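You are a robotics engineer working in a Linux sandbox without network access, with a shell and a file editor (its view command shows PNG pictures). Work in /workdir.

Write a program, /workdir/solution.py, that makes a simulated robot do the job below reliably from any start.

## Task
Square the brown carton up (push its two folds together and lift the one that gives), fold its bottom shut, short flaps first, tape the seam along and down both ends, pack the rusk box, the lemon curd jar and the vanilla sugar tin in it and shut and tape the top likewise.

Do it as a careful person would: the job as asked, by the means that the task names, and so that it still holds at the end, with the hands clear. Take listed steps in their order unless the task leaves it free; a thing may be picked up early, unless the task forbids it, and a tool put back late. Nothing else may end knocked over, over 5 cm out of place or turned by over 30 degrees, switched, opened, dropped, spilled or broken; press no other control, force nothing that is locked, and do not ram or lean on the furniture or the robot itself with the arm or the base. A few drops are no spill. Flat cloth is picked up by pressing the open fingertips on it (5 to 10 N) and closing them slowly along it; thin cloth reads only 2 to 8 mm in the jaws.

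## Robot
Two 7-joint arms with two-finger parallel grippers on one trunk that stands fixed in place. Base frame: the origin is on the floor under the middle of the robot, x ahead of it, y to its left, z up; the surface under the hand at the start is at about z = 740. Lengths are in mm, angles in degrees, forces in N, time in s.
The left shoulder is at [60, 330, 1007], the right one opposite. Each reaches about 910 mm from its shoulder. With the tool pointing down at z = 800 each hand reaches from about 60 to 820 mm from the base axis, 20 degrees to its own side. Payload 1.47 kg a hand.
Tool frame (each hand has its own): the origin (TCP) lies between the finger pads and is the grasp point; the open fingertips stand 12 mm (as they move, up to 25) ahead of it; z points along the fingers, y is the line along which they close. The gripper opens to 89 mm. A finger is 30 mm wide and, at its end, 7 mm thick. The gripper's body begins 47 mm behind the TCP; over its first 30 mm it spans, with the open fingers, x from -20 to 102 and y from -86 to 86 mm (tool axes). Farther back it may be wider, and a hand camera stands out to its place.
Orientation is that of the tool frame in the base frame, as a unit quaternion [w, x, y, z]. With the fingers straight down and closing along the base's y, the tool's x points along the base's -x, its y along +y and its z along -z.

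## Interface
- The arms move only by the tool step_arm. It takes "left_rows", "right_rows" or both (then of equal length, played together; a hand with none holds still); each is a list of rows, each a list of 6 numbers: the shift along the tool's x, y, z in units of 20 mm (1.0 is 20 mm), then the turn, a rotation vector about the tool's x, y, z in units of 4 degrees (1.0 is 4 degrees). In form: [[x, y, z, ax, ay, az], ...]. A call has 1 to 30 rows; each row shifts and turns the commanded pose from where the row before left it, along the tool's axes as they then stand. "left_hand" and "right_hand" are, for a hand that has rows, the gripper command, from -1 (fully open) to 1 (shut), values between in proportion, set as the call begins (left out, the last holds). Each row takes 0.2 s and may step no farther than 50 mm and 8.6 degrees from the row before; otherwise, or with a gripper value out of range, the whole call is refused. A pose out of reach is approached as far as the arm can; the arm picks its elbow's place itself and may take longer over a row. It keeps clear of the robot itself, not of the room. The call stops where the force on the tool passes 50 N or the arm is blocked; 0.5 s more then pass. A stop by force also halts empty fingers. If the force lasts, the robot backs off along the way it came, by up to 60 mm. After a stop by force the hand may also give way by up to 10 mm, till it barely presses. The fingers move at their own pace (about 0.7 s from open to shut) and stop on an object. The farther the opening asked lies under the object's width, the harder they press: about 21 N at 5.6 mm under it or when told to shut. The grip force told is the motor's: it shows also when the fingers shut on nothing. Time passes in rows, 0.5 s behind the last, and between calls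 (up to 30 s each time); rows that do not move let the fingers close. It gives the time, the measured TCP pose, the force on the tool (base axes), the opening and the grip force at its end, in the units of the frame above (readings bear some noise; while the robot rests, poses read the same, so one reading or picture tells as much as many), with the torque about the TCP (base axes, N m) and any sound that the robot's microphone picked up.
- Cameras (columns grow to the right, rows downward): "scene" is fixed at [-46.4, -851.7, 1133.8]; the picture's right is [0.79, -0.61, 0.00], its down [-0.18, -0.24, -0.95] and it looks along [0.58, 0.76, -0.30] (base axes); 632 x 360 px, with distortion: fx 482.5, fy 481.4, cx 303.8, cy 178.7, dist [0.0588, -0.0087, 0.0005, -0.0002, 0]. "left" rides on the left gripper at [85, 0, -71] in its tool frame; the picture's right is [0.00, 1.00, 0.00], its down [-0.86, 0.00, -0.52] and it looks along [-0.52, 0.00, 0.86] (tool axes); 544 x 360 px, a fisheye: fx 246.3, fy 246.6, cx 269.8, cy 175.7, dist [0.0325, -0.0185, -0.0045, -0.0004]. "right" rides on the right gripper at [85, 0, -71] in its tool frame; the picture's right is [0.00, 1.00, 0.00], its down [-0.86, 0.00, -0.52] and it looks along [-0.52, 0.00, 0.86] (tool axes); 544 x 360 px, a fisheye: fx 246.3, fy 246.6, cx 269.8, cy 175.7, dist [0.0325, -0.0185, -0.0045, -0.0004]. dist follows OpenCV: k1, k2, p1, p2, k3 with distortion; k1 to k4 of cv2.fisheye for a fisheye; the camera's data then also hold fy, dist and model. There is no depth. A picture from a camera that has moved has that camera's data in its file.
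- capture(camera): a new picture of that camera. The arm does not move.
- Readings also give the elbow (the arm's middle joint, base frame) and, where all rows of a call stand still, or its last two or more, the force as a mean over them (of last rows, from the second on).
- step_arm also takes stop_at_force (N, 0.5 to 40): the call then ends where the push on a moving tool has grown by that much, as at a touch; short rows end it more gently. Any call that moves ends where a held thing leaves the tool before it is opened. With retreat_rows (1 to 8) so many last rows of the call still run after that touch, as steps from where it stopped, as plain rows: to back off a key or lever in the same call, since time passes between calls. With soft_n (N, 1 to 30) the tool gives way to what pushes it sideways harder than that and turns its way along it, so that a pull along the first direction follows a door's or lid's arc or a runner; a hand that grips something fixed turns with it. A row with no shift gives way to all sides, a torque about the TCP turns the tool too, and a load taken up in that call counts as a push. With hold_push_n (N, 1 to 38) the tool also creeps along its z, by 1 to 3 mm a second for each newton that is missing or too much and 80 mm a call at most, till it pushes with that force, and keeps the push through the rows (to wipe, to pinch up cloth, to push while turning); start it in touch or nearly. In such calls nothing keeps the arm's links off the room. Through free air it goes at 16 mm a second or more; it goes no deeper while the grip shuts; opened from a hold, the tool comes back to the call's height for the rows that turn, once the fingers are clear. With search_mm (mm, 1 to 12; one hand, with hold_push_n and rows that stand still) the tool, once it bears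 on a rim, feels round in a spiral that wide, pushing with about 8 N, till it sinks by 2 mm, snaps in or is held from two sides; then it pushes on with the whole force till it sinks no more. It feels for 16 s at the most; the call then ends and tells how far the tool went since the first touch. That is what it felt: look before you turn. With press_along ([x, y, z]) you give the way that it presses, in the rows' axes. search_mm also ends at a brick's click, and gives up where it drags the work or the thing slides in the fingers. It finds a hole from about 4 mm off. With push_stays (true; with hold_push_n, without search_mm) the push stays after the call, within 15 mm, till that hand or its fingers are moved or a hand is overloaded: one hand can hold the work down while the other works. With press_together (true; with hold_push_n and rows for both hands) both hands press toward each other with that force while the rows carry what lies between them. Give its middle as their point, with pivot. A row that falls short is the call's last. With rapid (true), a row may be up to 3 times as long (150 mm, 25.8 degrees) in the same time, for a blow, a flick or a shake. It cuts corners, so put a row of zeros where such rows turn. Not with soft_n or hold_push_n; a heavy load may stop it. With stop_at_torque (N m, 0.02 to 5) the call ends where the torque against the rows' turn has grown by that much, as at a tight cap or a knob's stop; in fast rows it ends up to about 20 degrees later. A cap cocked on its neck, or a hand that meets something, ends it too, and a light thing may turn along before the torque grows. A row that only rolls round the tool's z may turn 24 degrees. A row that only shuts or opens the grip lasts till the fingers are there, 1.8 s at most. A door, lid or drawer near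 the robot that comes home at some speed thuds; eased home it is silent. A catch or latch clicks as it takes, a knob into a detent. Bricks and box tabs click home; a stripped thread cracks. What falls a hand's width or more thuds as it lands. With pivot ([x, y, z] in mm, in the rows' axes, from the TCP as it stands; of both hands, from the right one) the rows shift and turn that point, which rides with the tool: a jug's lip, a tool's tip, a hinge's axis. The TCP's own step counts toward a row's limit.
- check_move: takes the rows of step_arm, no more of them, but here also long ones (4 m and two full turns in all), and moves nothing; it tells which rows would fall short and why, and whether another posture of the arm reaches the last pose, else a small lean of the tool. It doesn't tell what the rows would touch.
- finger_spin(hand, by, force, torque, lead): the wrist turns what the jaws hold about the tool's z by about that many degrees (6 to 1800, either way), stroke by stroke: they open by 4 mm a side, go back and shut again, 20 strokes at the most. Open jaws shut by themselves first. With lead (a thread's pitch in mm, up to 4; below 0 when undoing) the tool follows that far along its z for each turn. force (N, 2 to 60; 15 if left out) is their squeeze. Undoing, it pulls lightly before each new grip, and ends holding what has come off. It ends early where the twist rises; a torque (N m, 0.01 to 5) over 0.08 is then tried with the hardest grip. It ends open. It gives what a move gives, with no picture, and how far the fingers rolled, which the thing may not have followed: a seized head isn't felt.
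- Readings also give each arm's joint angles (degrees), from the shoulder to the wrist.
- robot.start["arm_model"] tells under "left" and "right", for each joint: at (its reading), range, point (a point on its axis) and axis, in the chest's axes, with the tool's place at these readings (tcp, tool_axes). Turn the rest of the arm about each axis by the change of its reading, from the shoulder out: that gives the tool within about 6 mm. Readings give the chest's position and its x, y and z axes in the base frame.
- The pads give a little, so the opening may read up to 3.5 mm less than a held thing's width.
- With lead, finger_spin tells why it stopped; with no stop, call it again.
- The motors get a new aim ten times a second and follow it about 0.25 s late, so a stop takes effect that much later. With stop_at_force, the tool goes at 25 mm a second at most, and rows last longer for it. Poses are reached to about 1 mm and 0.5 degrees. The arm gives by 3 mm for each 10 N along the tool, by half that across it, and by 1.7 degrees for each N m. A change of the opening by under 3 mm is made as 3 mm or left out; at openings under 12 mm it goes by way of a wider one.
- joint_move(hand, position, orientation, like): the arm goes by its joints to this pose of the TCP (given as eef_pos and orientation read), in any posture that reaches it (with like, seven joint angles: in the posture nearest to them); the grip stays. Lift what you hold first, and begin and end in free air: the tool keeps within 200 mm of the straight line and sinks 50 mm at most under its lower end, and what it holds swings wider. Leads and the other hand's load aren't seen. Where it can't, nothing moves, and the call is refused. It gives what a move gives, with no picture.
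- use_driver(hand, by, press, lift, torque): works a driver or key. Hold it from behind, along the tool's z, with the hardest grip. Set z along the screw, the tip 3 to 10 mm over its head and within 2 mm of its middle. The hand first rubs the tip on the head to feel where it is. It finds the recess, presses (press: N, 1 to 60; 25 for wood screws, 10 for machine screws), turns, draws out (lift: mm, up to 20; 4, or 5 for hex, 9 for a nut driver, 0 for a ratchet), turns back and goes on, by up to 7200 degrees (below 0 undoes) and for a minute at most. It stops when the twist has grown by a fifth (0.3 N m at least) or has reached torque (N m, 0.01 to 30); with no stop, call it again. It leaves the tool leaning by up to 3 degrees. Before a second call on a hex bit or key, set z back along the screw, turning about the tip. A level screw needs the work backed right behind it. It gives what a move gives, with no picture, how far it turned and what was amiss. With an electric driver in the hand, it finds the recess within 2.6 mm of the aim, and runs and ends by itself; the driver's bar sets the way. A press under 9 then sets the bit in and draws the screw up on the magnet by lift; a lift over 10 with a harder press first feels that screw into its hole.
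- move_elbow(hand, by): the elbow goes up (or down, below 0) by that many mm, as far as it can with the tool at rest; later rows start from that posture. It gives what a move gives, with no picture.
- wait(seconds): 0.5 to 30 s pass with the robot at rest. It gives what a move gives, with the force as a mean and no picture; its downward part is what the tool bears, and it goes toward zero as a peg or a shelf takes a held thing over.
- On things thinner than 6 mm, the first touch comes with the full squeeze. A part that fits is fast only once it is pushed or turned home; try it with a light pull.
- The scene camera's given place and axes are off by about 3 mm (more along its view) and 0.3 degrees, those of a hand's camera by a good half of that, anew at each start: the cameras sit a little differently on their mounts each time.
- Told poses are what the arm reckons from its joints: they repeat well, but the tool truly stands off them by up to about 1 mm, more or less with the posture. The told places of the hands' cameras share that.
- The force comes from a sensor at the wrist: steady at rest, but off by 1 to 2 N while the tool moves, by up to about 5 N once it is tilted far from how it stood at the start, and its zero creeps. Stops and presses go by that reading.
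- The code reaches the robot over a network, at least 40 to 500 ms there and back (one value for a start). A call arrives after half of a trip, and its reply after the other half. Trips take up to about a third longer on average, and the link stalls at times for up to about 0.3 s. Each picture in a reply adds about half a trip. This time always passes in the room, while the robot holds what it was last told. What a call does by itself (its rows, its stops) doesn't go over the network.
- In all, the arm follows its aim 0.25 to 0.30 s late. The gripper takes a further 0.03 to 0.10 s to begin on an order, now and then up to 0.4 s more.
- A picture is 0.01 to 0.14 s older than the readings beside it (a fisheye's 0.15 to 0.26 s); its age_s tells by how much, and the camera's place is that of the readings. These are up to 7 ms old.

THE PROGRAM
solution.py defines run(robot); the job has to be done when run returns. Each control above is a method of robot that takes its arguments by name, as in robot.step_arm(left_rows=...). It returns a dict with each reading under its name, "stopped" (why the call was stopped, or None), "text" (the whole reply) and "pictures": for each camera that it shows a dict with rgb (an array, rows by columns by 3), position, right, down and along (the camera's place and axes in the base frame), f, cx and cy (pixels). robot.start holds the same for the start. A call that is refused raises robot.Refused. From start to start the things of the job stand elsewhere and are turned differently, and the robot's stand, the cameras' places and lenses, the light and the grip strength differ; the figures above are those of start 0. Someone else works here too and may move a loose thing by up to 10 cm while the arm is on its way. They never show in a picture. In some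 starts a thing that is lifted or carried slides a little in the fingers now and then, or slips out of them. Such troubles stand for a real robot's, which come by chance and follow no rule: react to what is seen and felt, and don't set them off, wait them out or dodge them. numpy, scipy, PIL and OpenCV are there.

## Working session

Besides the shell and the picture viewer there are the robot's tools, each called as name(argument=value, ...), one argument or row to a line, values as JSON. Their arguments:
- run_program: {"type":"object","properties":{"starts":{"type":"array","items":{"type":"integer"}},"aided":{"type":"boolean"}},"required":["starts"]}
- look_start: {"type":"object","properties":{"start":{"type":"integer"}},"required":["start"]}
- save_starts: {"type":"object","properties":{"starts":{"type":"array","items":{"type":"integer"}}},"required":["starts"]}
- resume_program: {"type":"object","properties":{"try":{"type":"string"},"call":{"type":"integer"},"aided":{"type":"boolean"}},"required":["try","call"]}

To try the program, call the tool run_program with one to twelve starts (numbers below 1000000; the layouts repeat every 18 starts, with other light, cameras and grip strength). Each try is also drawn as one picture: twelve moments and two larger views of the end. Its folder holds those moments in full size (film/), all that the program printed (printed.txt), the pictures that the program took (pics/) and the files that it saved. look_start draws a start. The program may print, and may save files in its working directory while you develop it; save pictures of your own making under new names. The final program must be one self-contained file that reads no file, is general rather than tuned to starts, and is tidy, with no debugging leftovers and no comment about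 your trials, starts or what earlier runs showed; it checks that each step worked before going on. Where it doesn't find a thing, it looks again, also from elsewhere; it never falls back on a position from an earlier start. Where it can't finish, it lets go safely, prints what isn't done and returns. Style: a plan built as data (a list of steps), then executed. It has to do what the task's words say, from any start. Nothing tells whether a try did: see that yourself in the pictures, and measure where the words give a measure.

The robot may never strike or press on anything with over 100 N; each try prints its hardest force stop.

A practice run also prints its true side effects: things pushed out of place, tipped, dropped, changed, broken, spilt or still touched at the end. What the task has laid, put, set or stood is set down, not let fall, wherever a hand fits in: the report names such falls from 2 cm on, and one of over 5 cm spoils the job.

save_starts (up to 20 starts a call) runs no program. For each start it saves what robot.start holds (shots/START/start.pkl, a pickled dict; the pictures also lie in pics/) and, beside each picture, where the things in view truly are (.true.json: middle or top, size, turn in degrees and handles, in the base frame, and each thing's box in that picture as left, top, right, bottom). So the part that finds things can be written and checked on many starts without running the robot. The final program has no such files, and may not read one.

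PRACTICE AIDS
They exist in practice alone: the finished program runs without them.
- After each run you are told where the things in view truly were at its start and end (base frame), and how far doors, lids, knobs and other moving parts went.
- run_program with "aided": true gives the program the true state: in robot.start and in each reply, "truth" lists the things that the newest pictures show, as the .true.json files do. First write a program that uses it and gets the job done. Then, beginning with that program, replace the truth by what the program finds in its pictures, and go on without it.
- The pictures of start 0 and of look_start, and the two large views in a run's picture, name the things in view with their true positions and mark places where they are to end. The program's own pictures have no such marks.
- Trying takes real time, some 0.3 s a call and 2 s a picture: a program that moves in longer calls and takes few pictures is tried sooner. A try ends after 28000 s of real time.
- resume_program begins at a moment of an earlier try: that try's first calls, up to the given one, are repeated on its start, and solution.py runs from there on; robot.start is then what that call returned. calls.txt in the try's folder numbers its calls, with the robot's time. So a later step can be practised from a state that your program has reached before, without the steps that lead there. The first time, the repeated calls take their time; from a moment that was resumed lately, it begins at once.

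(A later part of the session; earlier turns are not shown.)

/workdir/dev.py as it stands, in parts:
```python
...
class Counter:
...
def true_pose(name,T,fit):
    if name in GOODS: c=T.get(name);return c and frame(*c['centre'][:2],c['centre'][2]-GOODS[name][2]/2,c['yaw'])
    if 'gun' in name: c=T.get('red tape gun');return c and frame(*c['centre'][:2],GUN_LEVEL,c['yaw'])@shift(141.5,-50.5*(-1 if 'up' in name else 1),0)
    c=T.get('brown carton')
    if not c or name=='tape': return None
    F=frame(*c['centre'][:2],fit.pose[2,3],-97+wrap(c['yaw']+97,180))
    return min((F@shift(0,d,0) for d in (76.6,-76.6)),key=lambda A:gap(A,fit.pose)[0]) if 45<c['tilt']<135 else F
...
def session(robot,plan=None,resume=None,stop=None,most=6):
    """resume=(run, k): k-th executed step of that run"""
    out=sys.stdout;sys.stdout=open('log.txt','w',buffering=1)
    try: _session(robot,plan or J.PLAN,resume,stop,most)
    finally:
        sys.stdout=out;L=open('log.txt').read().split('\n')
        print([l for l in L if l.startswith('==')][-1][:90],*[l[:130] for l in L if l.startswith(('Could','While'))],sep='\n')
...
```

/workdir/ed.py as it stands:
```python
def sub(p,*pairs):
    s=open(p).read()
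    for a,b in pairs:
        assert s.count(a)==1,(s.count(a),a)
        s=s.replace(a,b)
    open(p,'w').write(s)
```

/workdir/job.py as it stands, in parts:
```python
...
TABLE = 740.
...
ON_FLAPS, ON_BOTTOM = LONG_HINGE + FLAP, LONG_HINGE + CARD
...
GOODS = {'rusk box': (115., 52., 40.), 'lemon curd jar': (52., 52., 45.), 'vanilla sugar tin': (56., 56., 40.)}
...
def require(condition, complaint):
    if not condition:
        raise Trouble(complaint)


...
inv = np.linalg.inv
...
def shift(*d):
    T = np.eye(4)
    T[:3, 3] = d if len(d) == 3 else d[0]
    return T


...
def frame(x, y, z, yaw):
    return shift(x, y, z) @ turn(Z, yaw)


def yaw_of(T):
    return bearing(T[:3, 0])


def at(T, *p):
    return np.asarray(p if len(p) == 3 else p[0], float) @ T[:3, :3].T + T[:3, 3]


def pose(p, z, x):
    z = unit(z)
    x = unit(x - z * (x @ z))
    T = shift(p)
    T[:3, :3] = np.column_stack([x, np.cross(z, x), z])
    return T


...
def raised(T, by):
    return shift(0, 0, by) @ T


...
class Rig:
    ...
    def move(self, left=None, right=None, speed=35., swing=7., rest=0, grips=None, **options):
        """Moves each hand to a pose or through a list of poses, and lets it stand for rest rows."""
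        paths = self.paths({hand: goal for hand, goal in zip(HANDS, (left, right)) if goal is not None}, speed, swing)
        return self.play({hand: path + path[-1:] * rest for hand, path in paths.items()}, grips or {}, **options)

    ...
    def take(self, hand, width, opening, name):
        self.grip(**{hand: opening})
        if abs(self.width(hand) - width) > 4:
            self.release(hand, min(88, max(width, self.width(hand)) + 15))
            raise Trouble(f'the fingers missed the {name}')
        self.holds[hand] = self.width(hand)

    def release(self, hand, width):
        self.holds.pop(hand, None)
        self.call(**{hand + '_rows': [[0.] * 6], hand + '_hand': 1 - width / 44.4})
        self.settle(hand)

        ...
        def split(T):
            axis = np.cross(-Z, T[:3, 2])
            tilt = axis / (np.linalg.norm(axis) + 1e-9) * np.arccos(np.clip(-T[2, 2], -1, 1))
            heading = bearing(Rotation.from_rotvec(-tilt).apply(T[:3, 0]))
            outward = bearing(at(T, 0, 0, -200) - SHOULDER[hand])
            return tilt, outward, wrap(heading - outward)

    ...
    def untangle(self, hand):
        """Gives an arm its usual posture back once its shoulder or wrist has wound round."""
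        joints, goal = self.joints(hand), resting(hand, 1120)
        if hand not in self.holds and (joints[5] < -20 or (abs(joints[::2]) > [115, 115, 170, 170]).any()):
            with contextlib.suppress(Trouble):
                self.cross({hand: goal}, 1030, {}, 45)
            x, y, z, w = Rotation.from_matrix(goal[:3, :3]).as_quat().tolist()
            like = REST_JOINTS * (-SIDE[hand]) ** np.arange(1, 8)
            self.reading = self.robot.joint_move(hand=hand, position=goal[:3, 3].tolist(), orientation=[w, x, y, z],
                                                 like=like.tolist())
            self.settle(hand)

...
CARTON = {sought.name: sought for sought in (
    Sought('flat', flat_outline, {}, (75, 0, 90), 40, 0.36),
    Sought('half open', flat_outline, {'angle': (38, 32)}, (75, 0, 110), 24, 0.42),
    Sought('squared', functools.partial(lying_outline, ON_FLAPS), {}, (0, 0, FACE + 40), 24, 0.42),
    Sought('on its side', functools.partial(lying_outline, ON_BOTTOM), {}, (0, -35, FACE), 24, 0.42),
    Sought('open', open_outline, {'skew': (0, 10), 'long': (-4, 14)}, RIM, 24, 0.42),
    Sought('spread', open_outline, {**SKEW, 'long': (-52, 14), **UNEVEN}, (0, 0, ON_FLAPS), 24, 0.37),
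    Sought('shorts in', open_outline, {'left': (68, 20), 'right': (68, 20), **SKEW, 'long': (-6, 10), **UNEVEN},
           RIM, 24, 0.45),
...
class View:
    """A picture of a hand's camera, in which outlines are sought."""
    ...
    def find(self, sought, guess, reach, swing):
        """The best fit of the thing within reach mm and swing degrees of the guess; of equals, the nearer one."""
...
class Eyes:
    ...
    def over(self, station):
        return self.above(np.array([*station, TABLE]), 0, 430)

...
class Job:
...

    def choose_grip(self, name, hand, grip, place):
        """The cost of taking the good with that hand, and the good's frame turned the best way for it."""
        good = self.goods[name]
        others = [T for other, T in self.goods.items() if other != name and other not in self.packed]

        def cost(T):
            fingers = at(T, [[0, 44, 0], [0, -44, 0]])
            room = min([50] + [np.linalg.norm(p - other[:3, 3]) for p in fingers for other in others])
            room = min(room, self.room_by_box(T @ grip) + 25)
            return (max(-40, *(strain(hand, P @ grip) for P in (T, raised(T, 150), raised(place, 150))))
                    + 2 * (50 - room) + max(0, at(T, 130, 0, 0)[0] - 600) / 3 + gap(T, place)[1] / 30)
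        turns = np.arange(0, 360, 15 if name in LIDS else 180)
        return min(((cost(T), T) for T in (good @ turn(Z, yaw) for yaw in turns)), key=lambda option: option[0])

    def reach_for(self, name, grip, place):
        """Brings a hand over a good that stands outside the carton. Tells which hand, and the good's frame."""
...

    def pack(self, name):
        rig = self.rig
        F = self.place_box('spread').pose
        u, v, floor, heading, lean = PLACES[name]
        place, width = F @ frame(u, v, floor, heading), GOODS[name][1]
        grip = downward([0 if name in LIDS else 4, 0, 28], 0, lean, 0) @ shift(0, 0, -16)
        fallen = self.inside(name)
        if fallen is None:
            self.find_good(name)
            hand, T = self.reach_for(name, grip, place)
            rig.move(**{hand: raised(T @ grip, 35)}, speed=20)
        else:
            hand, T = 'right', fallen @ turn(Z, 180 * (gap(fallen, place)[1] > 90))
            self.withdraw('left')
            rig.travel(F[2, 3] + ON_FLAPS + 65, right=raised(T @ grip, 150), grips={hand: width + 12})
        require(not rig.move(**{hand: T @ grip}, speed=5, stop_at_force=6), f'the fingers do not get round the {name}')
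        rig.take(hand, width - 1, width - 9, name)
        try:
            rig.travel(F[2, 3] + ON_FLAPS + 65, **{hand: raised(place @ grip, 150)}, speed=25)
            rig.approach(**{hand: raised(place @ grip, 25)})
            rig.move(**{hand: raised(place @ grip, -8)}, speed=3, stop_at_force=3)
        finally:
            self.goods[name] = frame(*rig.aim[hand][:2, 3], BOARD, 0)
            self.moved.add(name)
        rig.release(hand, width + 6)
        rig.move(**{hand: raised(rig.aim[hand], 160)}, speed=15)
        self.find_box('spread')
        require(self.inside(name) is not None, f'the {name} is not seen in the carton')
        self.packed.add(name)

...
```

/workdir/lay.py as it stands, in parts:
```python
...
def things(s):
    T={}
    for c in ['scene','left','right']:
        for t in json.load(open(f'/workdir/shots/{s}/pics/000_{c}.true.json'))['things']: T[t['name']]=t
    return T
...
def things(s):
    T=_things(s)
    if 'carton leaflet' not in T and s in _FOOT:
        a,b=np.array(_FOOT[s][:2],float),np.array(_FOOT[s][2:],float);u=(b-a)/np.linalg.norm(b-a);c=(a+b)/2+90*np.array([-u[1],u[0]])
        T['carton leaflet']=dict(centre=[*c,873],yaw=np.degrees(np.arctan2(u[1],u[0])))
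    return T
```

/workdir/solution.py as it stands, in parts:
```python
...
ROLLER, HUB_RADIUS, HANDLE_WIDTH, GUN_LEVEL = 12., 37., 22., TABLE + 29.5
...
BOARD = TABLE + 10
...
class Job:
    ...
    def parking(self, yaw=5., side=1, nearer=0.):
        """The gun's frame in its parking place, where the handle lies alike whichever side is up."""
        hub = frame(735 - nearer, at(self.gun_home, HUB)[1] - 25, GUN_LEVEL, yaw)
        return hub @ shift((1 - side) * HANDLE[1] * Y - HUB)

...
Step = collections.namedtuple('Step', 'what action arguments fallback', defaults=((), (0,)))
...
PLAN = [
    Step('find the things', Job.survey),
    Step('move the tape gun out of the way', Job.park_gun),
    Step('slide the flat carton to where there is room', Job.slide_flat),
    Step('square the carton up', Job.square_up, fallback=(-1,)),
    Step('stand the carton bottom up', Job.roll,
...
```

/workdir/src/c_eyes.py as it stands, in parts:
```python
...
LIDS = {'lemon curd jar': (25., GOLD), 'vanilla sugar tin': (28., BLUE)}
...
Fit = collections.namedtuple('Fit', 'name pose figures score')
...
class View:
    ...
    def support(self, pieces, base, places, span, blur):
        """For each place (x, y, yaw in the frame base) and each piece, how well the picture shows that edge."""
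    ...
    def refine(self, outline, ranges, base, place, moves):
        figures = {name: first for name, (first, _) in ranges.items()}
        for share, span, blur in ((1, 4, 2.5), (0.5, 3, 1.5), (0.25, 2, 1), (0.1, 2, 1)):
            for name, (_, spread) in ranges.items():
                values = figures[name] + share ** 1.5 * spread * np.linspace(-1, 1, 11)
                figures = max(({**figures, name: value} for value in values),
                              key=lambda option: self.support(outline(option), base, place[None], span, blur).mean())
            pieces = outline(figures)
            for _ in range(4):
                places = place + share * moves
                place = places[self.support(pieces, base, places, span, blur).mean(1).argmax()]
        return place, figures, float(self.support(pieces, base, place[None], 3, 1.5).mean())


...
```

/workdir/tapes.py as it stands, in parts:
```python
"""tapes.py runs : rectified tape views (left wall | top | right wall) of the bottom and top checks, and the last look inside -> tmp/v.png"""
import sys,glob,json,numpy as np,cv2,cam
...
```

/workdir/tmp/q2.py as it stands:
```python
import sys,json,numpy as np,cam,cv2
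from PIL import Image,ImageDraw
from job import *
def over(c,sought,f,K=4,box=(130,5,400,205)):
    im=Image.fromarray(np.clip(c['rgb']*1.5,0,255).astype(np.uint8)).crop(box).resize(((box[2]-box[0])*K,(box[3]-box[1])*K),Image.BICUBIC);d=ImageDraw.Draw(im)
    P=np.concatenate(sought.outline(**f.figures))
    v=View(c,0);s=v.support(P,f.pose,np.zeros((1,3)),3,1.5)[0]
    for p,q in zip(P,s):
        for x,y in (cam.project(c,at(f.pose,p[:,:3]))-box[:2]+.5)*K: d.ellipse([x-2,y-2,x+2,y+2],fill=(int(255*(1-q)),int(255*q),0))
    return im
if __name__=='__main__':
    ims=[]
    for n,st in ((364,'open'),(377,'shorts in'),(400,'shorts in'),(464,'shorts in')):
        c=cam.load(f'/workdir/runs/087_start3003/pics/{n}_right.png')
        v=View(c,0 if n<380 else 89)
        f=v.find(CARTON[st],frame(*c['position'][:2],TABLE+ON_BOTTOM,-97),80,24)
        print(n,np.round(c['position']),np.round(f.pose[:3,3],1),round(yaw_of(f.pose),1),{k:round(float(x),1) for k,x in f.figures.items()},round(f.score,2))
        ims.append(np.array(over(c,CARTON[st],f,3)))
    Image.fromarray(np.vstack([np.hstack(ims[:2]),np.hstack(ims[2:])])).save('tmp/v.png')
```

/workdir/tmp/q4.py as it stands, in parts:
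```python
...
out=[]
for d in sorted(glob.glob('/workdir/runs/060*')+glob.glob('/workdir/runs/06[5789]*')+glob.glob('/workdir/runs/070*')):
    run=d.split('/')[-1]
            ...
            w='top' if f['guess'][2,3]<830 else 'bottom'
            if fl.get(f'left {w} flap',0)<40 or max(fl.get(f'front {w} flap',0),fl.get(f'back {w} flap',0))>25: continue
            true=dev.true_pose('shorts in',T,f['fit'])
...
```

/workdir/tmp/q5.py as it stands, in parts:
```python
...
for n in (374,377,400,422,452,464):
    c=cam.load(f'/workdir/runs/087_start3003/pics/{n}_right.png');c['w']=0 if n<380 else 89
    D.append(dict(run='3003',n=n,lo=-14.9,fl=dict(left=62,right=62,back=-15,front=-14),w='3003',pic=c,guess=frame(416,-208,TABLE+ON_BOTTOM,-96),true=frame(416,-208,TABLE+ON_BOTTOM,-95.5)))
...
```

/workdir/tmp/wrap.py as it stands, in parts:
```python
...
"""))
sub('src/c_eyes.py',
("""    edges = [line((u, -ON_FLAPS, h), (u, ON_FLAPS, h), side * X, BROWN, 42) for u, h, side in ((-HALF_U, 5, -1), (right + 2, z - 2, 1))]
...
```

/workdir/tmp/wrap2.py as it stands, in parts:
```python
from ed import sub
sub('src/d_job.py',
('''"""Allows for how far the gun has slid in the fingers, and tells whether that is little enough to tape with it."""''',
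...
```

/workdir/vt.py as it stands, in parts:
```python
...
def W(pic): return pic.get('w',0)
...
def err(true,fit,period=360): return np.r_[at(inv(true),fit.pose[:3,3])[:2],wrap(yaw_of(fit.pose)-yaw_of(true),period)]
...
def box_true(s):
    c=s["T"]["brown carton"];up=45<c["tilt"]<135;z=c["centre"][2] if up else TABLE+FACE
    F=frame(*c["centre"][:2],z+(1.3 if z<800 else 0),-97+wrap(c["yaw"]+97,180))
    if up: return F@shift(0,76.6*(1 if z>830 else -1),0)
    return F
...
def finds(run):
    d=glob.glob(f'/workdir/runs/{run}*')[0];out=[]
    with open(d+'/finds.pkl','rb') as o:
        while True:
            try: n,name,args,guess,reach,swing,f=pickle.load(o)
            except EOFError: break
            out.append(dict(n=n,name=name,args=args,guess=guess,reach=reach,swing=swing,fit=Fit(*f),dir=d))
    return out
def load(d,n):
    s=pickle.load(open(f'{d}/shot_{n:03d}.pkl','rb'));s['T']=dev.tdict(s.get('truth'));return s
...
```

View /workdir/tmp/v.png

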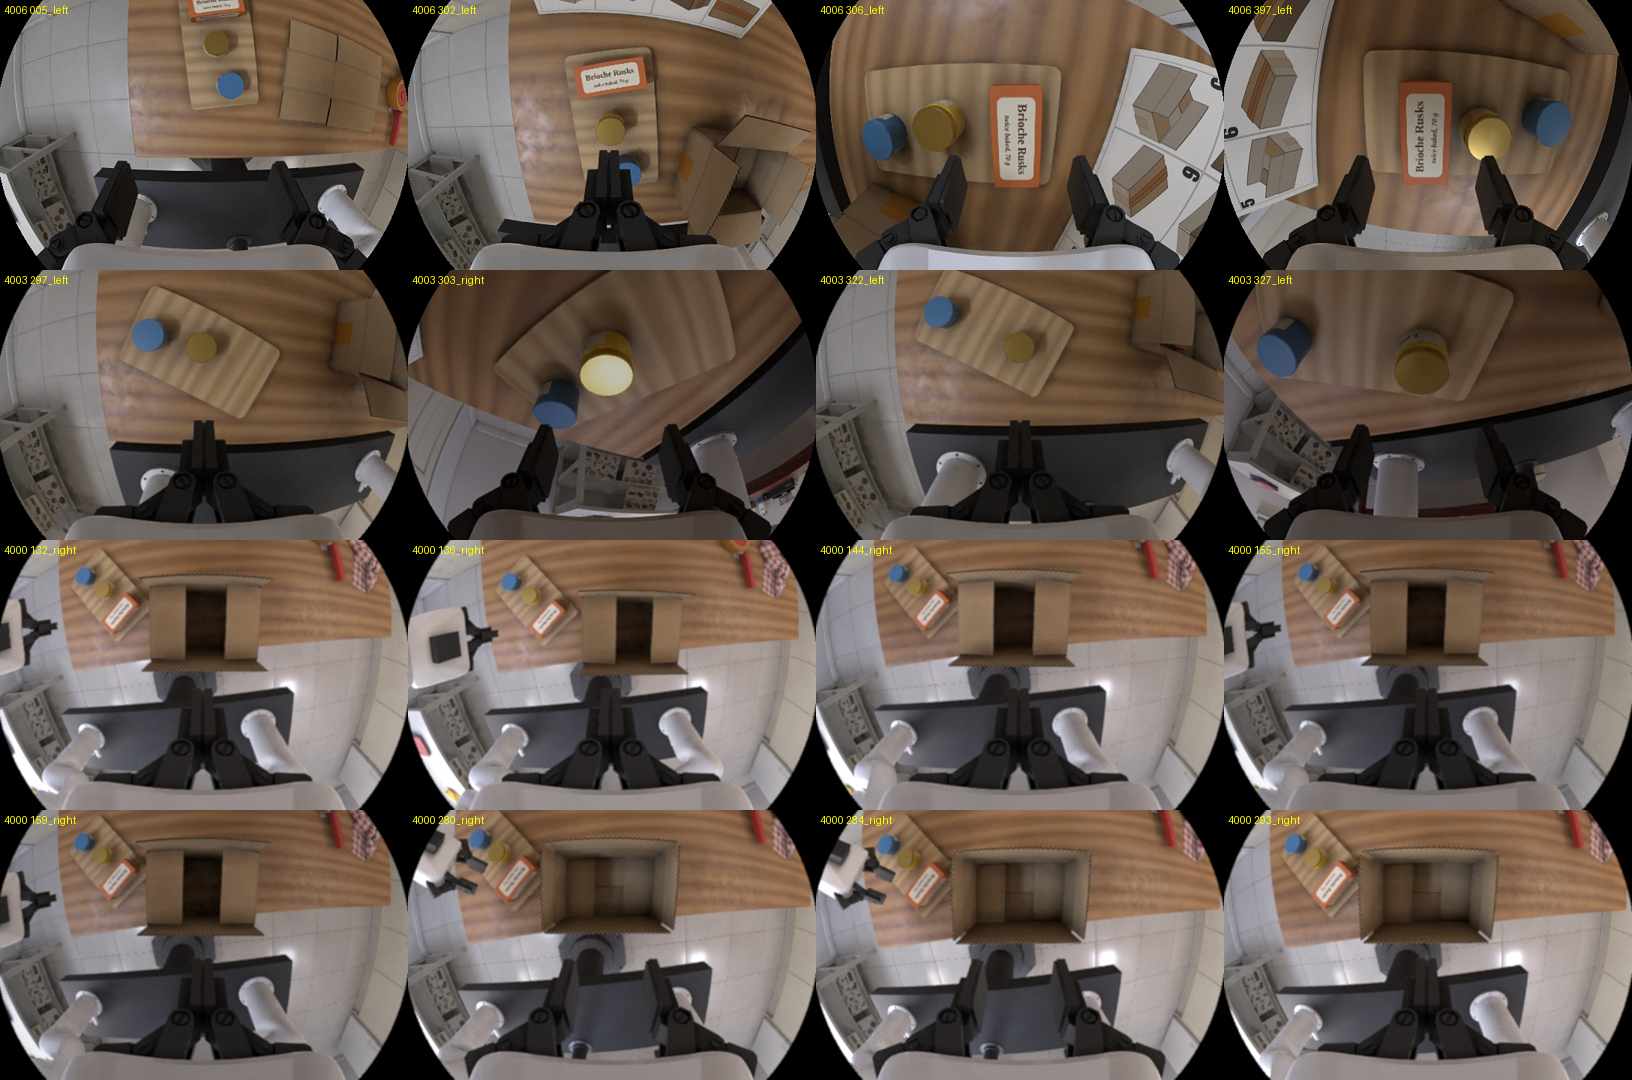

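```bash
cd /workdir && cat > tmp/q6.py <<'E'
import sys,json,numpy as np,cam,cv2
sys.path.insert(0,'tmp')
from PIL import Image,ImageDraw
from job import *
from q2 import over
ims=[]
for n,st,z,w in ((120,'open',ON_FLAPS,45),(132,'shorts in',ON_FLAPS,0),(132,'open',ON_FLAPS,0),(136,'shorts in',ON_FLAPS,0),(144,'shorts in',ON_FLAPS,0),(155,'shorts in',ON_FLAPS,0),(280,'open',ON_BOTTOM,45),(284,'open',ON_BOTTOM,45),(293,'open',ON_BOTTOM,0)):
    c=cam.load(f'/workdir/runs/088_start4000/pics/{n}_right.png')
    v=View(c,w)
    g=frame(*c['position'][:2],TABLE+z,-97)
    f=v.find(CARTON[st],g,130,24)
    print(n,st,np.round(c['position']),np.round(f.pose[:3,3],1),round(yaw_of(f.pose),1),{k:round(float(x),1) for k,x in f.figures.items()},round(f.score,2))
    ims.append(np.array(over(c,CARTON[st],f,2)))
Image.fromarray(np.vstack([np.hstack(ims[k:k+3]) for k in (0,3,6)])).save('tmp/v.png')
E
python tmp/q6.py
```

```text
120 open [ 442. -173. 1282.] [ 434.3 -173.6  866. ] -97.2 {'skew': -0.1, 'long': 1.1} 0.61
132 shorts in [ 445. -173. 1282.] [ 428.7 -176.4  866. ] -97.0 {'left': 79.1, 'right': 77.5, 'skew': 1.4, 'long': -4.4, 'uneven': 0.0} 0.43
132 open [ 445. -173. 1282.] [ 449.6 -153.2  866. ] -98.1 {'skew': -0.0, 'long': 10.0} 0.36
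136 shorts in [ 470. -135. 1322.] [ 440.5 -178.7  866. ] -95.5 {'left': 74.8, 'right': 75.9, 'skew': 1.8, 'long': 1.5, 'uneven': 4.9} 0.47
144 shorts in [ 435. -188. 1282.] [ 433.7 -176.2  866. ] -96.5 {'left': 85.2, 'right': 74.9, 'skew': 2.1, 'long': -0.3, 'uneven': -0.2} 0.52
155 shorts in [ 436. -176. 1281.] [ 434.7 -176.4  866. ] -96.6 {'left': 83.3, 'right': 84.3, 'skew': 2.5, 'long': 1.4, 'uneven': 0.4} 0.55
280 open [ 429. -175. 1210.] [ 426.2 -171.1  793.3] -97.3 {'skew': 1.4, 'long': 9.0} 0.51
284 open [ 450. -174. 1208.] [ 447.  -173.8  793.3] -97.5 {'skew': 1.5, 'long': 11.3} 0.53
293 open [ 449. -172. 1209.] [ 427.3 -171.   793.3] -97.3 {'skew': 2.1, 'long': 8.4} 0.52
```

View /workdir/tmp/v.png

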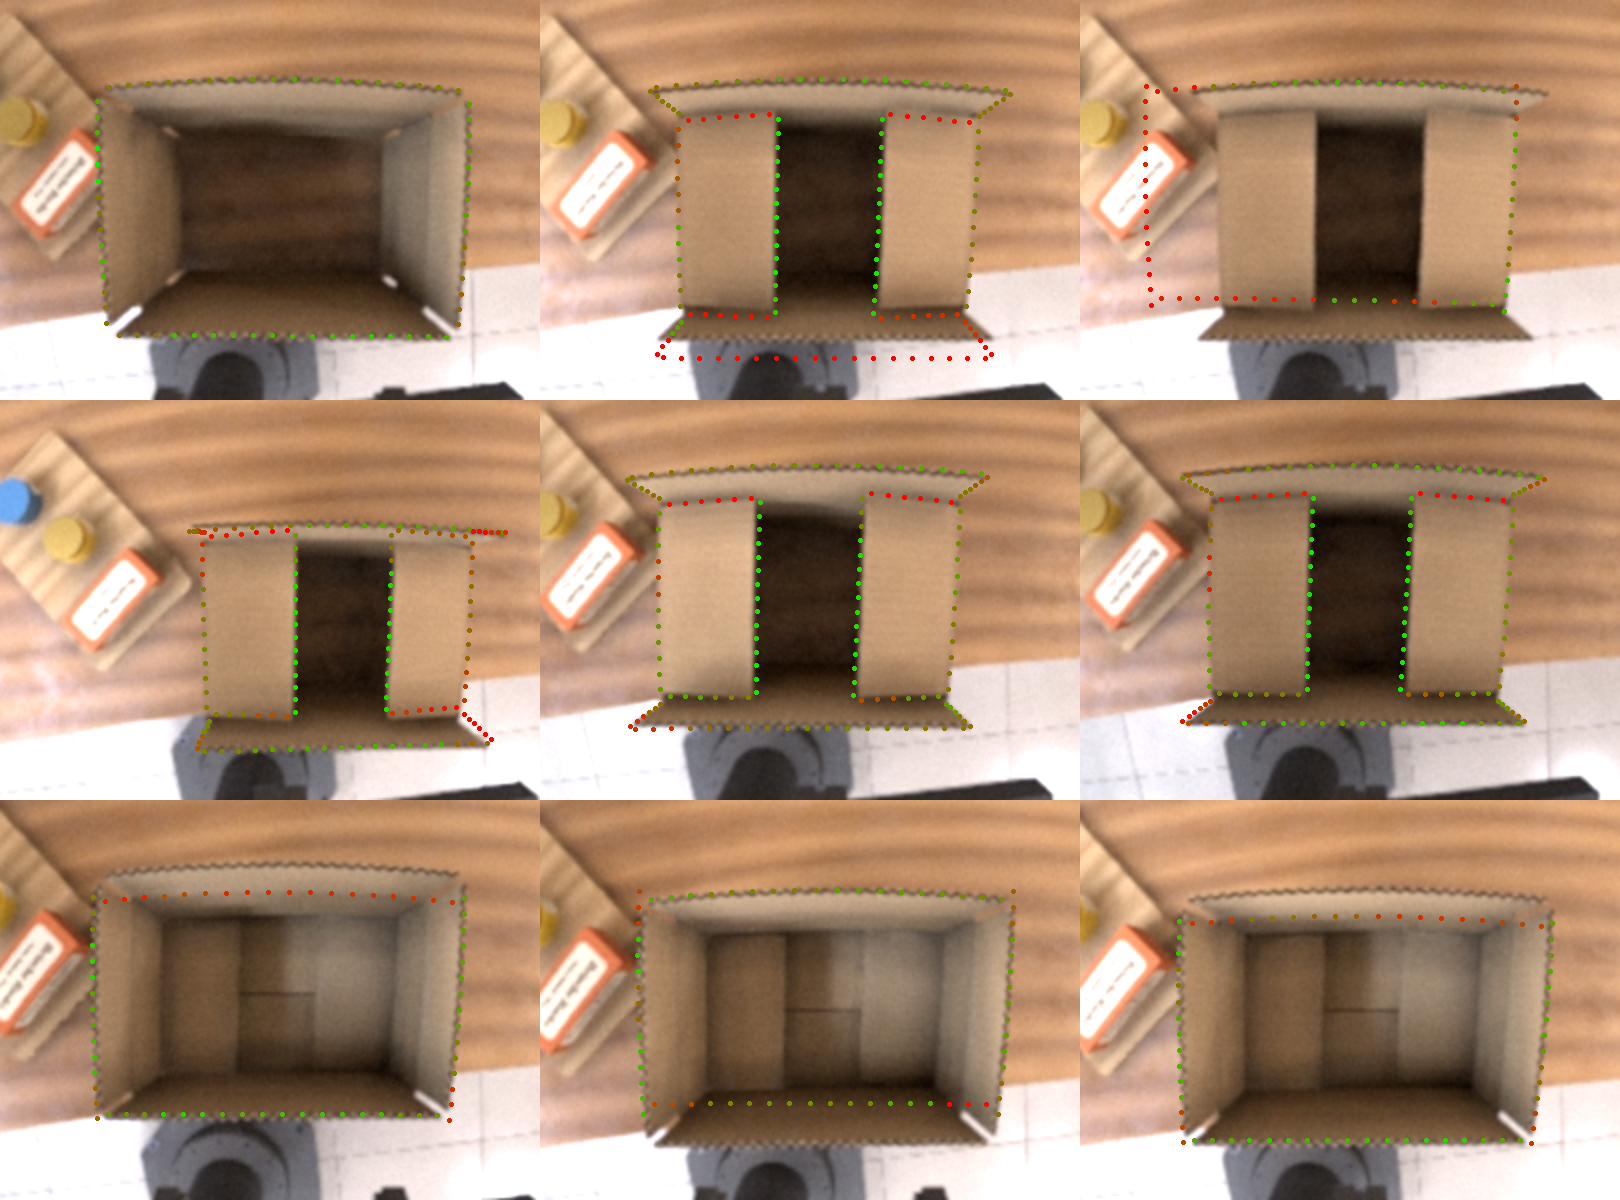

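```bash
cd /workdir && cat > tmp/mkset.py <<'E'
"""set of carton finds with cached coarse seeds -> tmp/cset.pkl"""
import sys,glob,numpy as np,pickle,cam
from vt import *
from multiprocessing import Pool
D=[]
for d in sorted(glob.glob('/workdir/runs/06[579]*')+glob.glob('/workdir/runs/070*')):
    run=d.split('/')[-1];F=finds(run)
    for f in F:
        if f['name'] not in CARTON or not CARTON[f['name']].figures or f['reach']!=130: continue
        rel=lambda g:g['fit'].score/CARTON[g['name']].least
        if rel(f)<.8 or any(g['n']==f['n'] and g['name'] in CARTON and rel(g)>rel(f) for g in F): continue
        s=load(d,f['n']);T=s['T']
        if 'brown carton' not in T: continue
        fl={k:v['now'] for k,v in T.items() if 'now' in v};w='top' if f['guess'][2,3]<830 else 'bottom'
        lg=[fl[k] for k in(f'front {w} flap',f'back {w} flap') if k in fl]
        D.append(dict(run=run,n=f['n'],name=f['name'],long=np.mean(lg) if lg else np.nan,skew=90-fl.get('left wall',np.nan),w=w,pic=s['pic'],guess=f['guess'],true=dev.true_pose(f['name'],T,f['fit'])))
def add(run,n,name,z,w,true,long):
    c=cam.load(f'/workdir/runs/{run}/pics/{n}_right.png');c['w']=w
    D.append(dict(run=run,n=n,name=name,long=long,skew=np.nan,w='hard',pic=c,guess=frame(*c['position'][:2],TABLE+z,-97),true=frame(*true[:2],TABLE+z,true[2])))
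for n in (374,377): add('087_start3003',n,'shorts in',ON_BOTTOM,0,(415,-207,-95.5),-14.5)
for n in (400,422,452,464): add('087_start3003',n,'shorts in',ON_BOTTOM,89,(422,-210,-96),-14.5)
for n in (132,136,144,155): add('088_start4000',n,'shorts in',ON_FLAPS,0,(434,-176,-96.6),0)
for n in (280,284,293): add('088_start4000',n,'open',ON_BOTTOM,45,(437,-172,-97.3),0)
class Got(Exception): pass
def seeds(o):
    v=View(o['pic'],W(o['pic']));S=[]
    v.refine=lambda outline,ranges,base,seed,moves:(S.append((seed,moves)),(seed,{},0))[1]
    v.find(CARTON[o['name']],o['guess'],130,min(24,CARTON[o['name']].swing));return S
import collections;print(collections.Counter((o['name'],o['w']) for o in D),flush=True)
with Pool(2) as p:
    for o,S in zip(D,p.map(seeds,D)): o['seeds']=S
pickle.dump(D,open('tmp/cset.pkl','wb'))
E
time OMP_NUM_THREADS=1 OPENBLAS_NUM_THREADS=1 python tmp/mkset.py
```

```text
Counter({('ajar', 'bottom'): 166, ('spread', 'top'): 150, ('open', 'bottom'): 93, ('open', 'top'): 72, ('shorts in', 'bottom'): 44, ('shut', 'bottom'): 38, ('shorts in', 'top'): 36, ('held shut', 'bottom'): 33, ('held shut', 'top'): 21, ('shut', 'top'): 17, ('shorts in', 'hard'): 10, ('ajar', 'top'): 5, ('open', 'hard'): 3})
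real	3m23.703s
user	5m46.197s
sys	0m8.993s
```

```bash
cd /workdir && cat > tmp/q7.py <<'E'
import sys,glob,numpy as np,pickle,cam,collections,time
from vt import *
from multiprocessing import Pool
np.set_printoptions(precision=1,suppress=True,linewidth=200)
D=pickle.load(open('tmp/cset.pkl','rb'))
cnt=collections.Counter();E=[]
for o in D:
    k=(o['name'],o['w'],o['run']);cnt[k]+=1
    if o['w']=='hard' or cnt[k]<=3: E.append(o)
def joint(scales):
    def refine(self, outline, ranges, base, place, moves):
        figures = {name: first for name, (first, _) in ranges.items()}
        for share, span, blur in ((1, 4, 2.5), (0.5, 3, 1.5), (0.25, 2, 1), (0.1, 2, 1)):
            for name, (_, spread) in ranges.items():
                options = [{**figures, name: figures[name] + share ** 1.5 * spread * s} for s in np.linspace(-1, 1, 11)]
                places = place + share * np.outer(scales, Y)
                scores = np.array([self.support(outline(option), base, places, span, blur).mean(1) for option in options])
                i, k = np.unravel_index(scores.argmax(), scores.shape)
                figures, place = options[i], places[k]
            pieces = outline(figures)
            for _ in range(4):
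                places = place + share * moves
                place = places[self.support(pieces, base, places, span, blur).mean(1).argmax()]
        return place, figures, float(self.support(pieces, base, place[None], 3, 1.5).mean())
    return refine
V={'old':View.refine,'joint':joint([0,-3,3,-6,6,-9,9,-12,12])}
def one(o):
    v=View(o['pic'],W(o['pic']));r=[];so=CARTON[o['name']];middle=np.array([*so.middle[:2],0]);base=o['guess']@shift(middle)
    outline=lambda F:np.concatenate(so.outline(**F))-np.pad(middle,(0,7))
    for k,g in V.items():
        t=time.process_time()
        fits=[g(v,outline,so.figures,base,seed,moves) for seed,moves in o['seeds']]
        place,F,score=max(fits,key=lambda fit:fit[2]+0.04*(np.hypot(*fit[0][:2])<25))
        f=Fit('',base@frame(*place[:2],0,place[2])@shift(-middle),F,score)
        r.append([*err(o['true'],f),F.get('long',o['long'])-o['long'],f.score,time.process_time()-t])
    return r
with Pool(2) as p: R=np.array(p.map(one,E))
pickle.dump((R,[(o['run'],o['n'],o['name'],o['w']) for o in E]),open('tmp/R.pkl','wb'))
for key in sorted({(o['name'],o['w']) for o in E}):
    m=np.array([(o['name'],o['w'])==key for o in E])
    for i,k in enumerate(V):
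        r=R[m,i];print(str(key).ljust(24),m.sum(),k.ljust(6),'max',np.nanmax(abs(r[:,:4]),0),'rms',np.sqrt(np.nanmean(r[:,:4]**2,0)),'score %.2f %.2f t %.1f'%(r[:,4].min(),r[:,4].mean(),r[:,5].mean()))
E
time OMP_NUM_THREADS=1 OPENBLAS_NUM_THREADS=1 python tmp/q7.py 2>&1 | grep -v Warn
```

```text
('ajar', 'bottom')       9 old    max [4.9 3.6 1.4 2.8] rms [3.2 2.3 0.8 2. ] score 0.45 0.47 t 0.5
('ajar', 'bottom')       9 joint  max [4.9 4.  1.4 2.8] rms [3.2 2.3 0.7 1.8] score 0.44 0.47 t 0.6
('ajar', 'top')          5 old    max [4.1 1.5 0.6 0.9] rms [3.2 1.  0.4 0.8] score 0.50 0.52 t 0.5
('ajar', 'top')          5 joint  max [4.1 2.8 0.3 1. ] rms [3.  1.6 0.2 0.8] score 0.46 0.51 t 0.6
('held shut', 'bottom')  26 old    max [5.1 3.8 0.9 0. ] rms [2.7 1.8 0.4 0. ] score 0.40 0.44 t 0.1
('held shut', 'bottom')  26 joint  max [5.1 3.9 1.  0. ] rms [2.7 1.8 0.4 0. ] score 0.40 0.44 t 0.2
('held shut', 'top')     21 old    max [4.2 2.9 1.1 0. ] rms [2.4 1.6 0.4 0. ] score 0.39 0.46 t 0.1
('held shut', 'top')     21 joint  max [4.2 2.9 1.1 0. ] rms [2.4 1.5 0.4 0. ] score 0.39 0.46 t 0.2
('open', 'bottom')       54 old    max [159.2 314.6  54.3  56.5] rms [21.8 43.1  7.4  8.2] score 0.35 0.64 t 0.3
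('open', 'bottom')       54 joint  max [168.4 319.7  53.2  48.7] rms [23.  43.5  7.3  6.6] score 0.37 0.64 t 0.4
('open', 'hard')         3 old    max [ 0.6 10.8  0.2 11.3] rms [ 0.4 10.2  0.1  9.7] score 0.51 0.52 t 0.3
('open', 'hard')         3 joint  max [0.9 2.2 0.7 2.8] rms [0.6 2.  0.4 2.6] score 0.61 0.61 t 0.4
('open', 'top')          54 old    max [6.3 5.5 1.7 2. ] rms [3.7 2.2 0.5 1. ] score 0.53 0.65 t 0.3
('open', 'top')          54 joint  max [6.3 5.9 1.7 2.4] rms [3.7 2.2 0.5 1. ] score 0.53 0.65 t 0.4
('shorts in', 'bottom')  44 old    max [4.7 6.4 0.9 1.5] rms [1.8 2.2 0.4 0.4] score 0.57 0.63 t 1.1
('shorts in', 'bottom')  44 joint  max [4.6 5.  1.  1.1] rms [1.9 2.1 0.4 0.4] score 0.57 0.63 t 1.4
('shorts in', 'hard')    10 old    max [ 3.1  6.8  1.1 11.5] rms [1.6 4.4 0.6 4.5] score 0.43 0.51 t 1.0
('shorts in', 'hard')    10 joint  max [3.7 6.3 1.  1.7] rms [1.9 3.4 0.4 0.9] score 0.51 0.55 t 1.3
('shorts in', 'top')     36 old    max [6.3 5.5 1.  2.1] rms [3.5 2.5 0.4 0.7] score 0.53 0.59 t 1.1
('shorts in', 'top')     36 joint  max [6.3 4.8 1.  2. ] rms [3.6 1.9 0.4 0.8] score 0.54 0.60 t 1.4
('shut', 'bottom')       38 old    max [228.7 674.2  54.    0. ] rms [ 42.2 147.5  12.3   0. ] score 0.30 0.56 t 0.1
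('shut', 'bottom')       38 joint  max [228.4 674.3  54.1   0. ] rms [ 42.2 147.5  12.3   0. ] score 0.30 0.56 t 0.2
('shut', 'top')          17 old    max [6.5 3.8 1.  0. ] rms [4.  1.5 0.4 0. ] score 0.48 0.59 t 0.1
('shut', 'top')          17 joint  max [6.5 3.8 1.1 0. ] rms [4.  1.5 0.4 0. ] score 0.48 0.59 t 0.2
('spread', 'top')        54 old    max [ 6.3  3.9  1.4 11.1] rms [3.7 1.6 0.5 6.9] score 0.41 0.51 t 0.6
('spread', 'top')        54 joint  max [ 6.3  3.8  1.6 16.3] rms [3.7 1.6 0.4 6.7] score 0.40 0.51 t 0.7
real	3m39.956s
user	7m3.519s
sys	0m0.824s
```

```bash
cd /workdir && python - <<'E'
import pickle,numpy as np
np.set_printoptions(precision=1,suppress=True,linewidth=200)
R,K=pickle.load(open('tmp/R.pkl','rb'))
m=np.array([k[2]=='spread' for k in K])
print(np.sort(R[m,0,3]));print(np.sort(R[m,1,3]))
for k,r in zip(K,R):
    if abs(r[:,:2]).max()>8 or (k[2]=='spread' and abs(r[1,3])>11): print(k,r[0,:4],round(r[0,4],2),r[1,:4],round(r[1,4],2))
E
```

```text
[-11.1 -10.   -9.9  -9.7  -9.6  -9.5  -9.1  -8.9  -8.9  -8.9  -8.5  -8.2  -8.2  -8.1  -7.9  -7.9  -7.6  -7.6  -7.6  -7.3  -7.2  -7.2  -7.1  -7.1  -7.1  -7.1  -7.   -7.   -7.   -6.7  -6.4  -6.1  -6.1
  -5.8  -5.8  -5.7  -5.7  -5.3  -5.3  -5.2  -5.1  -4.9  -4.8  -4.5  -4.5  -4.3  -4.3  -4.   -3.9  -3.8  -3.4  -2.9  -2.9  -2.8]
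[-16.3 -10.1 -10.   -9.1  -9.1  -8.9  -8.5  -8.5  -8.3  -8.2  -8.2  -8.1  -7.7  -7.7  -7.5  -7.5  -7.4  -7.2  -7.2  -7.1  -7.1  -6.7  -6.6  -6.6  -6.5  -6.3  -6.2  -6.1  -6.   -5.9  -5.7  -5.7  -5.6
  -5.5  -5.5  -5.3  -5.1  -5.1  -4.9  -4.8  -4.4  -4.3  -4.2  -4.   -3.9  -3.6  -3.2  -2.9  -2.9  -2.7  -2.5  -2.   -1.8  -1.7]
('065_start22', 92, 'open', 'bottom') [-1.5 13.7 -0.9  7.7] 0.52 [-2.4  4.5  0.   0.4] 0.58
('065_start22', 97, 'open', 'bottom') [ -0.4  27.9   0.2 -18.6] 0.49 [-1.7  4.2  0.4  0.5] 0.61
('067_start36', 228, 'spread', 'top') [ -4.5  -1.4  -1.4 -11.1] 0.47 [ -4.5  -0.9  -1.6 -16.3] 0.47
('070_start66', 376, 'open', 'bottom') [-159.2  314.6   54.3  -56.5] 0.35 [-168.4  319.7   53.2  -48.7] 0.37
('070_start66', 741, 'shut', 'bottom') [-228.7  610.    54.     nan] 0.3 [-228.4  610.2   54.1    nan] 0.3
('070_start66', 747, 'shut', 'bottom') [-122.   674.2   53.     nan] 0.34 [-121.7  674.3   53.     nan] 0.34
('088_start4000', 280, 'open', 'hard') [  0.5 -10.8   0.    9. ] 0.51 [ 0.4 -2.2  0.   2.7] 0.61
('088_start4000', 284, 'open', 'hard') [ 0.6 10.2 -0.2 11.3] 0.53 [ 0.2 -1.6  0.2  2.3] 0.61
('088_start4000', 293, 'open', 'hard') [ 0.3 -9.7  0.   8.4] 0.52 [ 0.9 -2.2  0.7  2.8] 0.61
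```

```bash
cd /workdir && python - <<'E'
from ed import sub
sub('src/c_eyes.py',("""                values = figures[name] + share ** 1.5 * spread * np.linspace(-1, 1, 11)
                figures = max(({**figures, name: value} for value in values),
                              key=lambda option: self.support(outline(option), base, place[None], span, blur).mean())
""","""                options = [{**figures, name: figures[name] + share ** 1.5 * spread * s} for s in np.linspace(-1, 1, 11)]
                places = place + share * np.outer([0, -3, 3, -6, 6, -9, 9, -12, 12], Y)
                scores = np.array([self.support(outline(each), base, places, span, blur).mean(1) for each in options])
                figures, place = options[scores.max(1).argmax()], places[scores.max(0).argmax()]
"""))
sub('src/d_job.py',("""    def choose_grip(self, name, hand, grip, place):
        \"\"\"The cost of taking the good with that hand, and the good's frame turned the best way for it.\"\"\"
        good = self.goods[name]
        others = [T for other, T in self.goods.items() if other != name and other not in self.packed]
""","""    def neighbours(self, name):
        return [T for other, T in self.goods.items() if other != name and other not in self.packed]

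    def choose_grip(self, name, hand, grip, place):
        \"\"\"The cost of taking the good with that hand, and the good's frame turned the best way for it.\"\"\"
        good, others = self.goods[name], self.neighbours(name)
"""),
("""    def pack(self, name):
""","""    def take_good(self, name, hand, tool):
        rig, width = self.rig, GOODS[name][1]
        require(not rig.move(**{hand: tool}, speed=5, stop_at_force=6), f'the fingers do not get round the {name}')
        rig.take(hand, width - 1, width - 9, name)

    def make_room(self, name, hand, good, grip):
        \"\"\"Draws a box by its end away from a neighbour that stands where a finger has to go. Tells its frame then.\"\"\"
        rig = self.rig
        for other in self.neighbours(name):
            along, aside, _ = at(inv(good), other[:3, 3])
            if name not in LIDS and abs(along) < 45 and abs(aside) < 80:
                end = shift(-np.copysign(42, along), 0, 0) @ grip
                rig.move(**{hand: raised(good @ end, 35)}, speed=20)
                self.take_good(name, hand, good @ end)
                good = self.goods[name] = good @ shift(0, aside - np.copysign(88, aside), 0)
                rig.move(**{hand: good @ end}, speed=5)
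                rig.release(hand, GOODS[name][1] + 20)
                rig.move(**{hand: raised(good @ end, 35)}, speed=15)
        return good

    def pack(self, name):
"""),
("""            hand, T = self.reach_for(name, grip, place)
""","""            hand, T = self.reach_for(name, grip, place)
            T = self.make_room(name, hand, T, grip)
"""),
("""        require(not rig.move(**{hand: T @ grip}, speed=5, stop_at_force=6), f'the fingers do not get round the {name}')
        rig.take(hand, width - 1, width - 9, name)
        try:""","""        self.take_good(name, hand, T @ grip)
        try:"""))
E
./build.sh; awk 'length>120' job.py; cat tmp/devwrap.py; sed -n 255,285p runs/088_start4006/calls.txt | awk '{printf "%s:%s:%s  ", $1,$2,substr($4,1,4)}'; python - <<'E'
import lay,numpy as np
print(lay.things.__doc__)
E
python - <<'E'
import json,glob,numpy as np
seen=set()
for f in sorted(glob.glob('/workdir/shots/*/pics/*scene.true.json')+glob.glob('/workdir/shots/*/*scene.true.json'))[:1]: print(f,open(f).read()[:600])
E
```

```text
import sys; sys.path.insert(0,'/workdir')
from dev import *
def run(robot): session(robot)
255:595.7:step  256:596.7:wait  257:596.8:capt  258:600.8:step  259:605.8:step  260:606.9:wait  261:606.9:capt  262:608.3:step  263:610.1:step  264:612.7:step  265:615.8:step  266:617.8:step  267:621.4:step  268:622.5:wait  269:622.5:capt  270:629.0:step  271:633.0:step  272:635.5:step  273:636.6:wait  274:636.6:capt  275:640.0:step  276:645.1:step  277:646.1:wait  278:646.2:capt  279:647.6:step  280:649.0:step  281:651.6:step  282:652.8:step  283:654.1:step  284:655.1:step  285:657.0:step  None
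/workdir/shots/0/pics/000_scene.true.json {"time_s": 0.0, "things": [{"name": "brown carton", "centre": [399.0, -190.0, 742.0], "size": [220.0, 101.0, 4.0], "yaw": -68.0, "tilt": 0, "foot_top_z": [740.0, 743.0]}, {"name": "rusk box", "centre": [342.0, 223.0, 770.0], "size": [115.0, 52.0, 40.0], "yaw": 23.0, "tilt": 0, "foot_top_z": [750.0, 790.0], "box": [135, 173, 186, 206]}, {"name": "brown carton inside", "top": [357.0, -207.0, 818.0], "size": [208.0, 138.0], "yaw": -68.0}, {"name": "lemon curd jar", "centre": [363.0, 135.0, 772.0], "size": [52.0, 52.0, 45.0], "yaw": 20.0, "tilt": 0, "foot_top_z": [750.0, 795.0], "box": [172, 183, 
```

```bash
cd /workdir && cat > tmp/packtest.py <<'E'
import sys; sys.path.insert(0,'/workdir')
from dev import *
def setup(job):
    job.goods={'rusk box':frame(599,102,BOARD,-80),'lemon curd jar':frame(508,101,BOARD,0),'vanilla sugar tin':frame(421,70,BOARD,0)}
    job.spot=frame(425,-170,TABLE,-97);job.box=frame(416,-166,TABLE+ON_BOTTOM,-96);job.spread=job.parked=job.borrowed=True
    job.gun_home=frame(418,-563,GUN_LEVEL,0)@shift(141.5,-50.5,0);job.gun=job.parking()
def run(robot): session(robot,[Step('setup',setup)]+PLAN[15:18])
E
cp tmp/packtest.py solution.py; sed -n 236,256p runs/088_start4006/calls.txt | awk '{printf "%s:%s:%s  ", $1,$2,substr($4,1,4)}'
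```

```text
236:542.6:capt  237:546.8:step  238:548.8:step  239:555.4:step  240:558.1:step  241:561.0:step  242:567.6:step  243:571.1:step  244:572.5:step  245:574.5:step  246:578.3:step  247:579.3:wait  248:579.4:capt  249:581.7:step  250:583.7:step  251:584.8:wait  252:584.8:capt  253:590.6:step  254:593.9:step  255:595.7:step  256:596.7:wait  
```

resume_program(
  try="088_start4006",
  call=255,
  aided=true,
)

```text
start 4006: the program ran to its end; ended at 826 s after 101 calls; force stops 0; side effects: none; picture: runs/089_start4006/film.png
truly, at the start (base frame, mm): brown carton middle [459.0, -179.0, 742.0], turned -95.0 degrees; rusk box middle [599.0, 102.0, 770.0], turned -80.0 degrees; brown carton inside top [415.0, -175.0, 818.0], turned -95.0 degrees; lemon curd jar middle [508.0, 101.0, 772.0], turned -83.0 degrees; vanilla sugar tin middle [421.0, 70.0, 770.0], turned -83.0 degrees; gift board middle [510.0, 91.0, 745.0], turned -83.0 degrees; brown carton back bottom flap middle [357.0, -321.0, 751.0], turned to 0.0 degrees (shut 90.0, open 0.0); brown carton back wall middle [446.0, -329.0, 751.0], turned to 178.0 degrees (shut 90.0, open 0.0); brown carton front bottom flap middle [371.0, -171.0, 742.0], turned to 0.0 degrees (shut 90.0, open 0.0); brown carton left bottom flap middle [378.0, -137.0, 748.0], turned to 0.0 degrees (shut 90.0, open 0.0); brown carton left wall middle [462.0, -144.0, 748.0], turned to 2.0 degrees (shut 90.0, open 0.0); brown carton back top flap middle [534.0, -337.0, 751.0], turned to 0.0 degrees (shut 90.0, open 0.0); brown carton front top flap middle [548.0, -187.0, 742.0], turned to 0.0 degrees (shut 90.0, open 0.0); brown carton left top flap middle [547.0, -152.0, 748.0], turned to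 0.0 degrees (shut 90.0, open 0.0); carton leaflet middle [813.0, 23.0, 873.0], turned -93.0 degrees; red tape gun middle [418.0, -563.0, 769.0], turned 0.0 degrees
truly, at the end (base frame, mm): brown carton middle [491.0, -178.0, 792.0], turned -96.0 degrees; rusk box middle [420.0, -167.0, 764.0], turned -7.0 degrees; brown carton inside top [415.0, -169.0, 748.0], turned -96.0 degrees; lemon curd jar middle [394.0, -241.0, 770.0], turned 177.0 degrees; vanilla sugar tin middle [413.0, -93.0, 767.0], turned -101.0 degrees; brown carton back top flap middle [309.0, -151.0, 867.0], turned to -51.8 degrees (shut 90.0, open 0.0); brown carton left top flap middle [428.0, -55.0, 877.0], turned to 0.0 degrees (shut 90.0, open 0.0); brown carton right top flap middle [403.0, -277.0, 877.0], turned to -0.0 degrees (shut 90.0, open 0.0); brown carton front top flap middle [521.0, -181.0, 867.0], turned to -51.1 degrees (shut 90.0, open 0.0); brown carton back wall middle [339.0, -154.0, 792.0], turned to 87.7 degrees (shut 90.0, open 0.0); brown carton right wall middle [403.0, -277.0, 792.0], turned to 92.3 degrees (shut 90.0, open 0.0); brown carton left wall middle [428.0, -55.0, 792.0], turned to 92.3 degrees (shut 90.0, open 0.0); brown carton back bottom flap middle [377.0, -158.0, 742.0], turned to 90.2 degrees (shut 90.0, open 0.0); brown carton left bottom flap middle [422.0, -93.0, 746.0], turned to 89.9 degrees (shut 90.0, open 0.0); brown carton right bottom flap middle [409.0, -239.0, 746.0], turned to 89.9 degrees (shut 90.0, open 0.0); brown carton front bottom flap middle [453.0, -173.0, 742.0], turned to 90.2 degrees (shut 90.0, open 0.0)
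truly, parts that move: brown carton back bottom flap turns from 90 (shut) to 0 (open) degrees: 0 at the start, 0 to 90.3 on the way, 90.2 at the end; brown carton back wall turns from 90 (shut) to 0 (open) degrees: 178 at the start, 45 to 178 on the way, 87.7 at the end; brown carton front bottom flap turns from 90 (shut) to 0 (open) degrees: 0 at the start, 0 to 90.6 on the way, 90.2 at the end; brown carton left bottom flap turns from 90 (shut) to 0 (open) degrees: 0 at the start, 0 to 128.9 on the way, 89.9 at the end; brown carton left wall turns from 90 (shut) to 0 (open) degrees: 2 at the start, 2 to 135 on the way, 92.3 at the end; brown carton back top flap turns from 90 (shut) to 0 (open) degrees: 0 at the start, -95.5 to 5.1 on the way, -51.8 at the end; brown carton front top flap turns from 90 (shut) to 0 (open) degrees: 0 at the start, -94.2 to 1 on the way, -51.1 at the end; brown carton left top flap turns from 90 (shut) to 0 (open) degrees: 0 at the start, 0 to 0 on the way, 0 at the end
== end; undone 0
Could not pack the rusk box: the fingers do not get round the rusk box.
```

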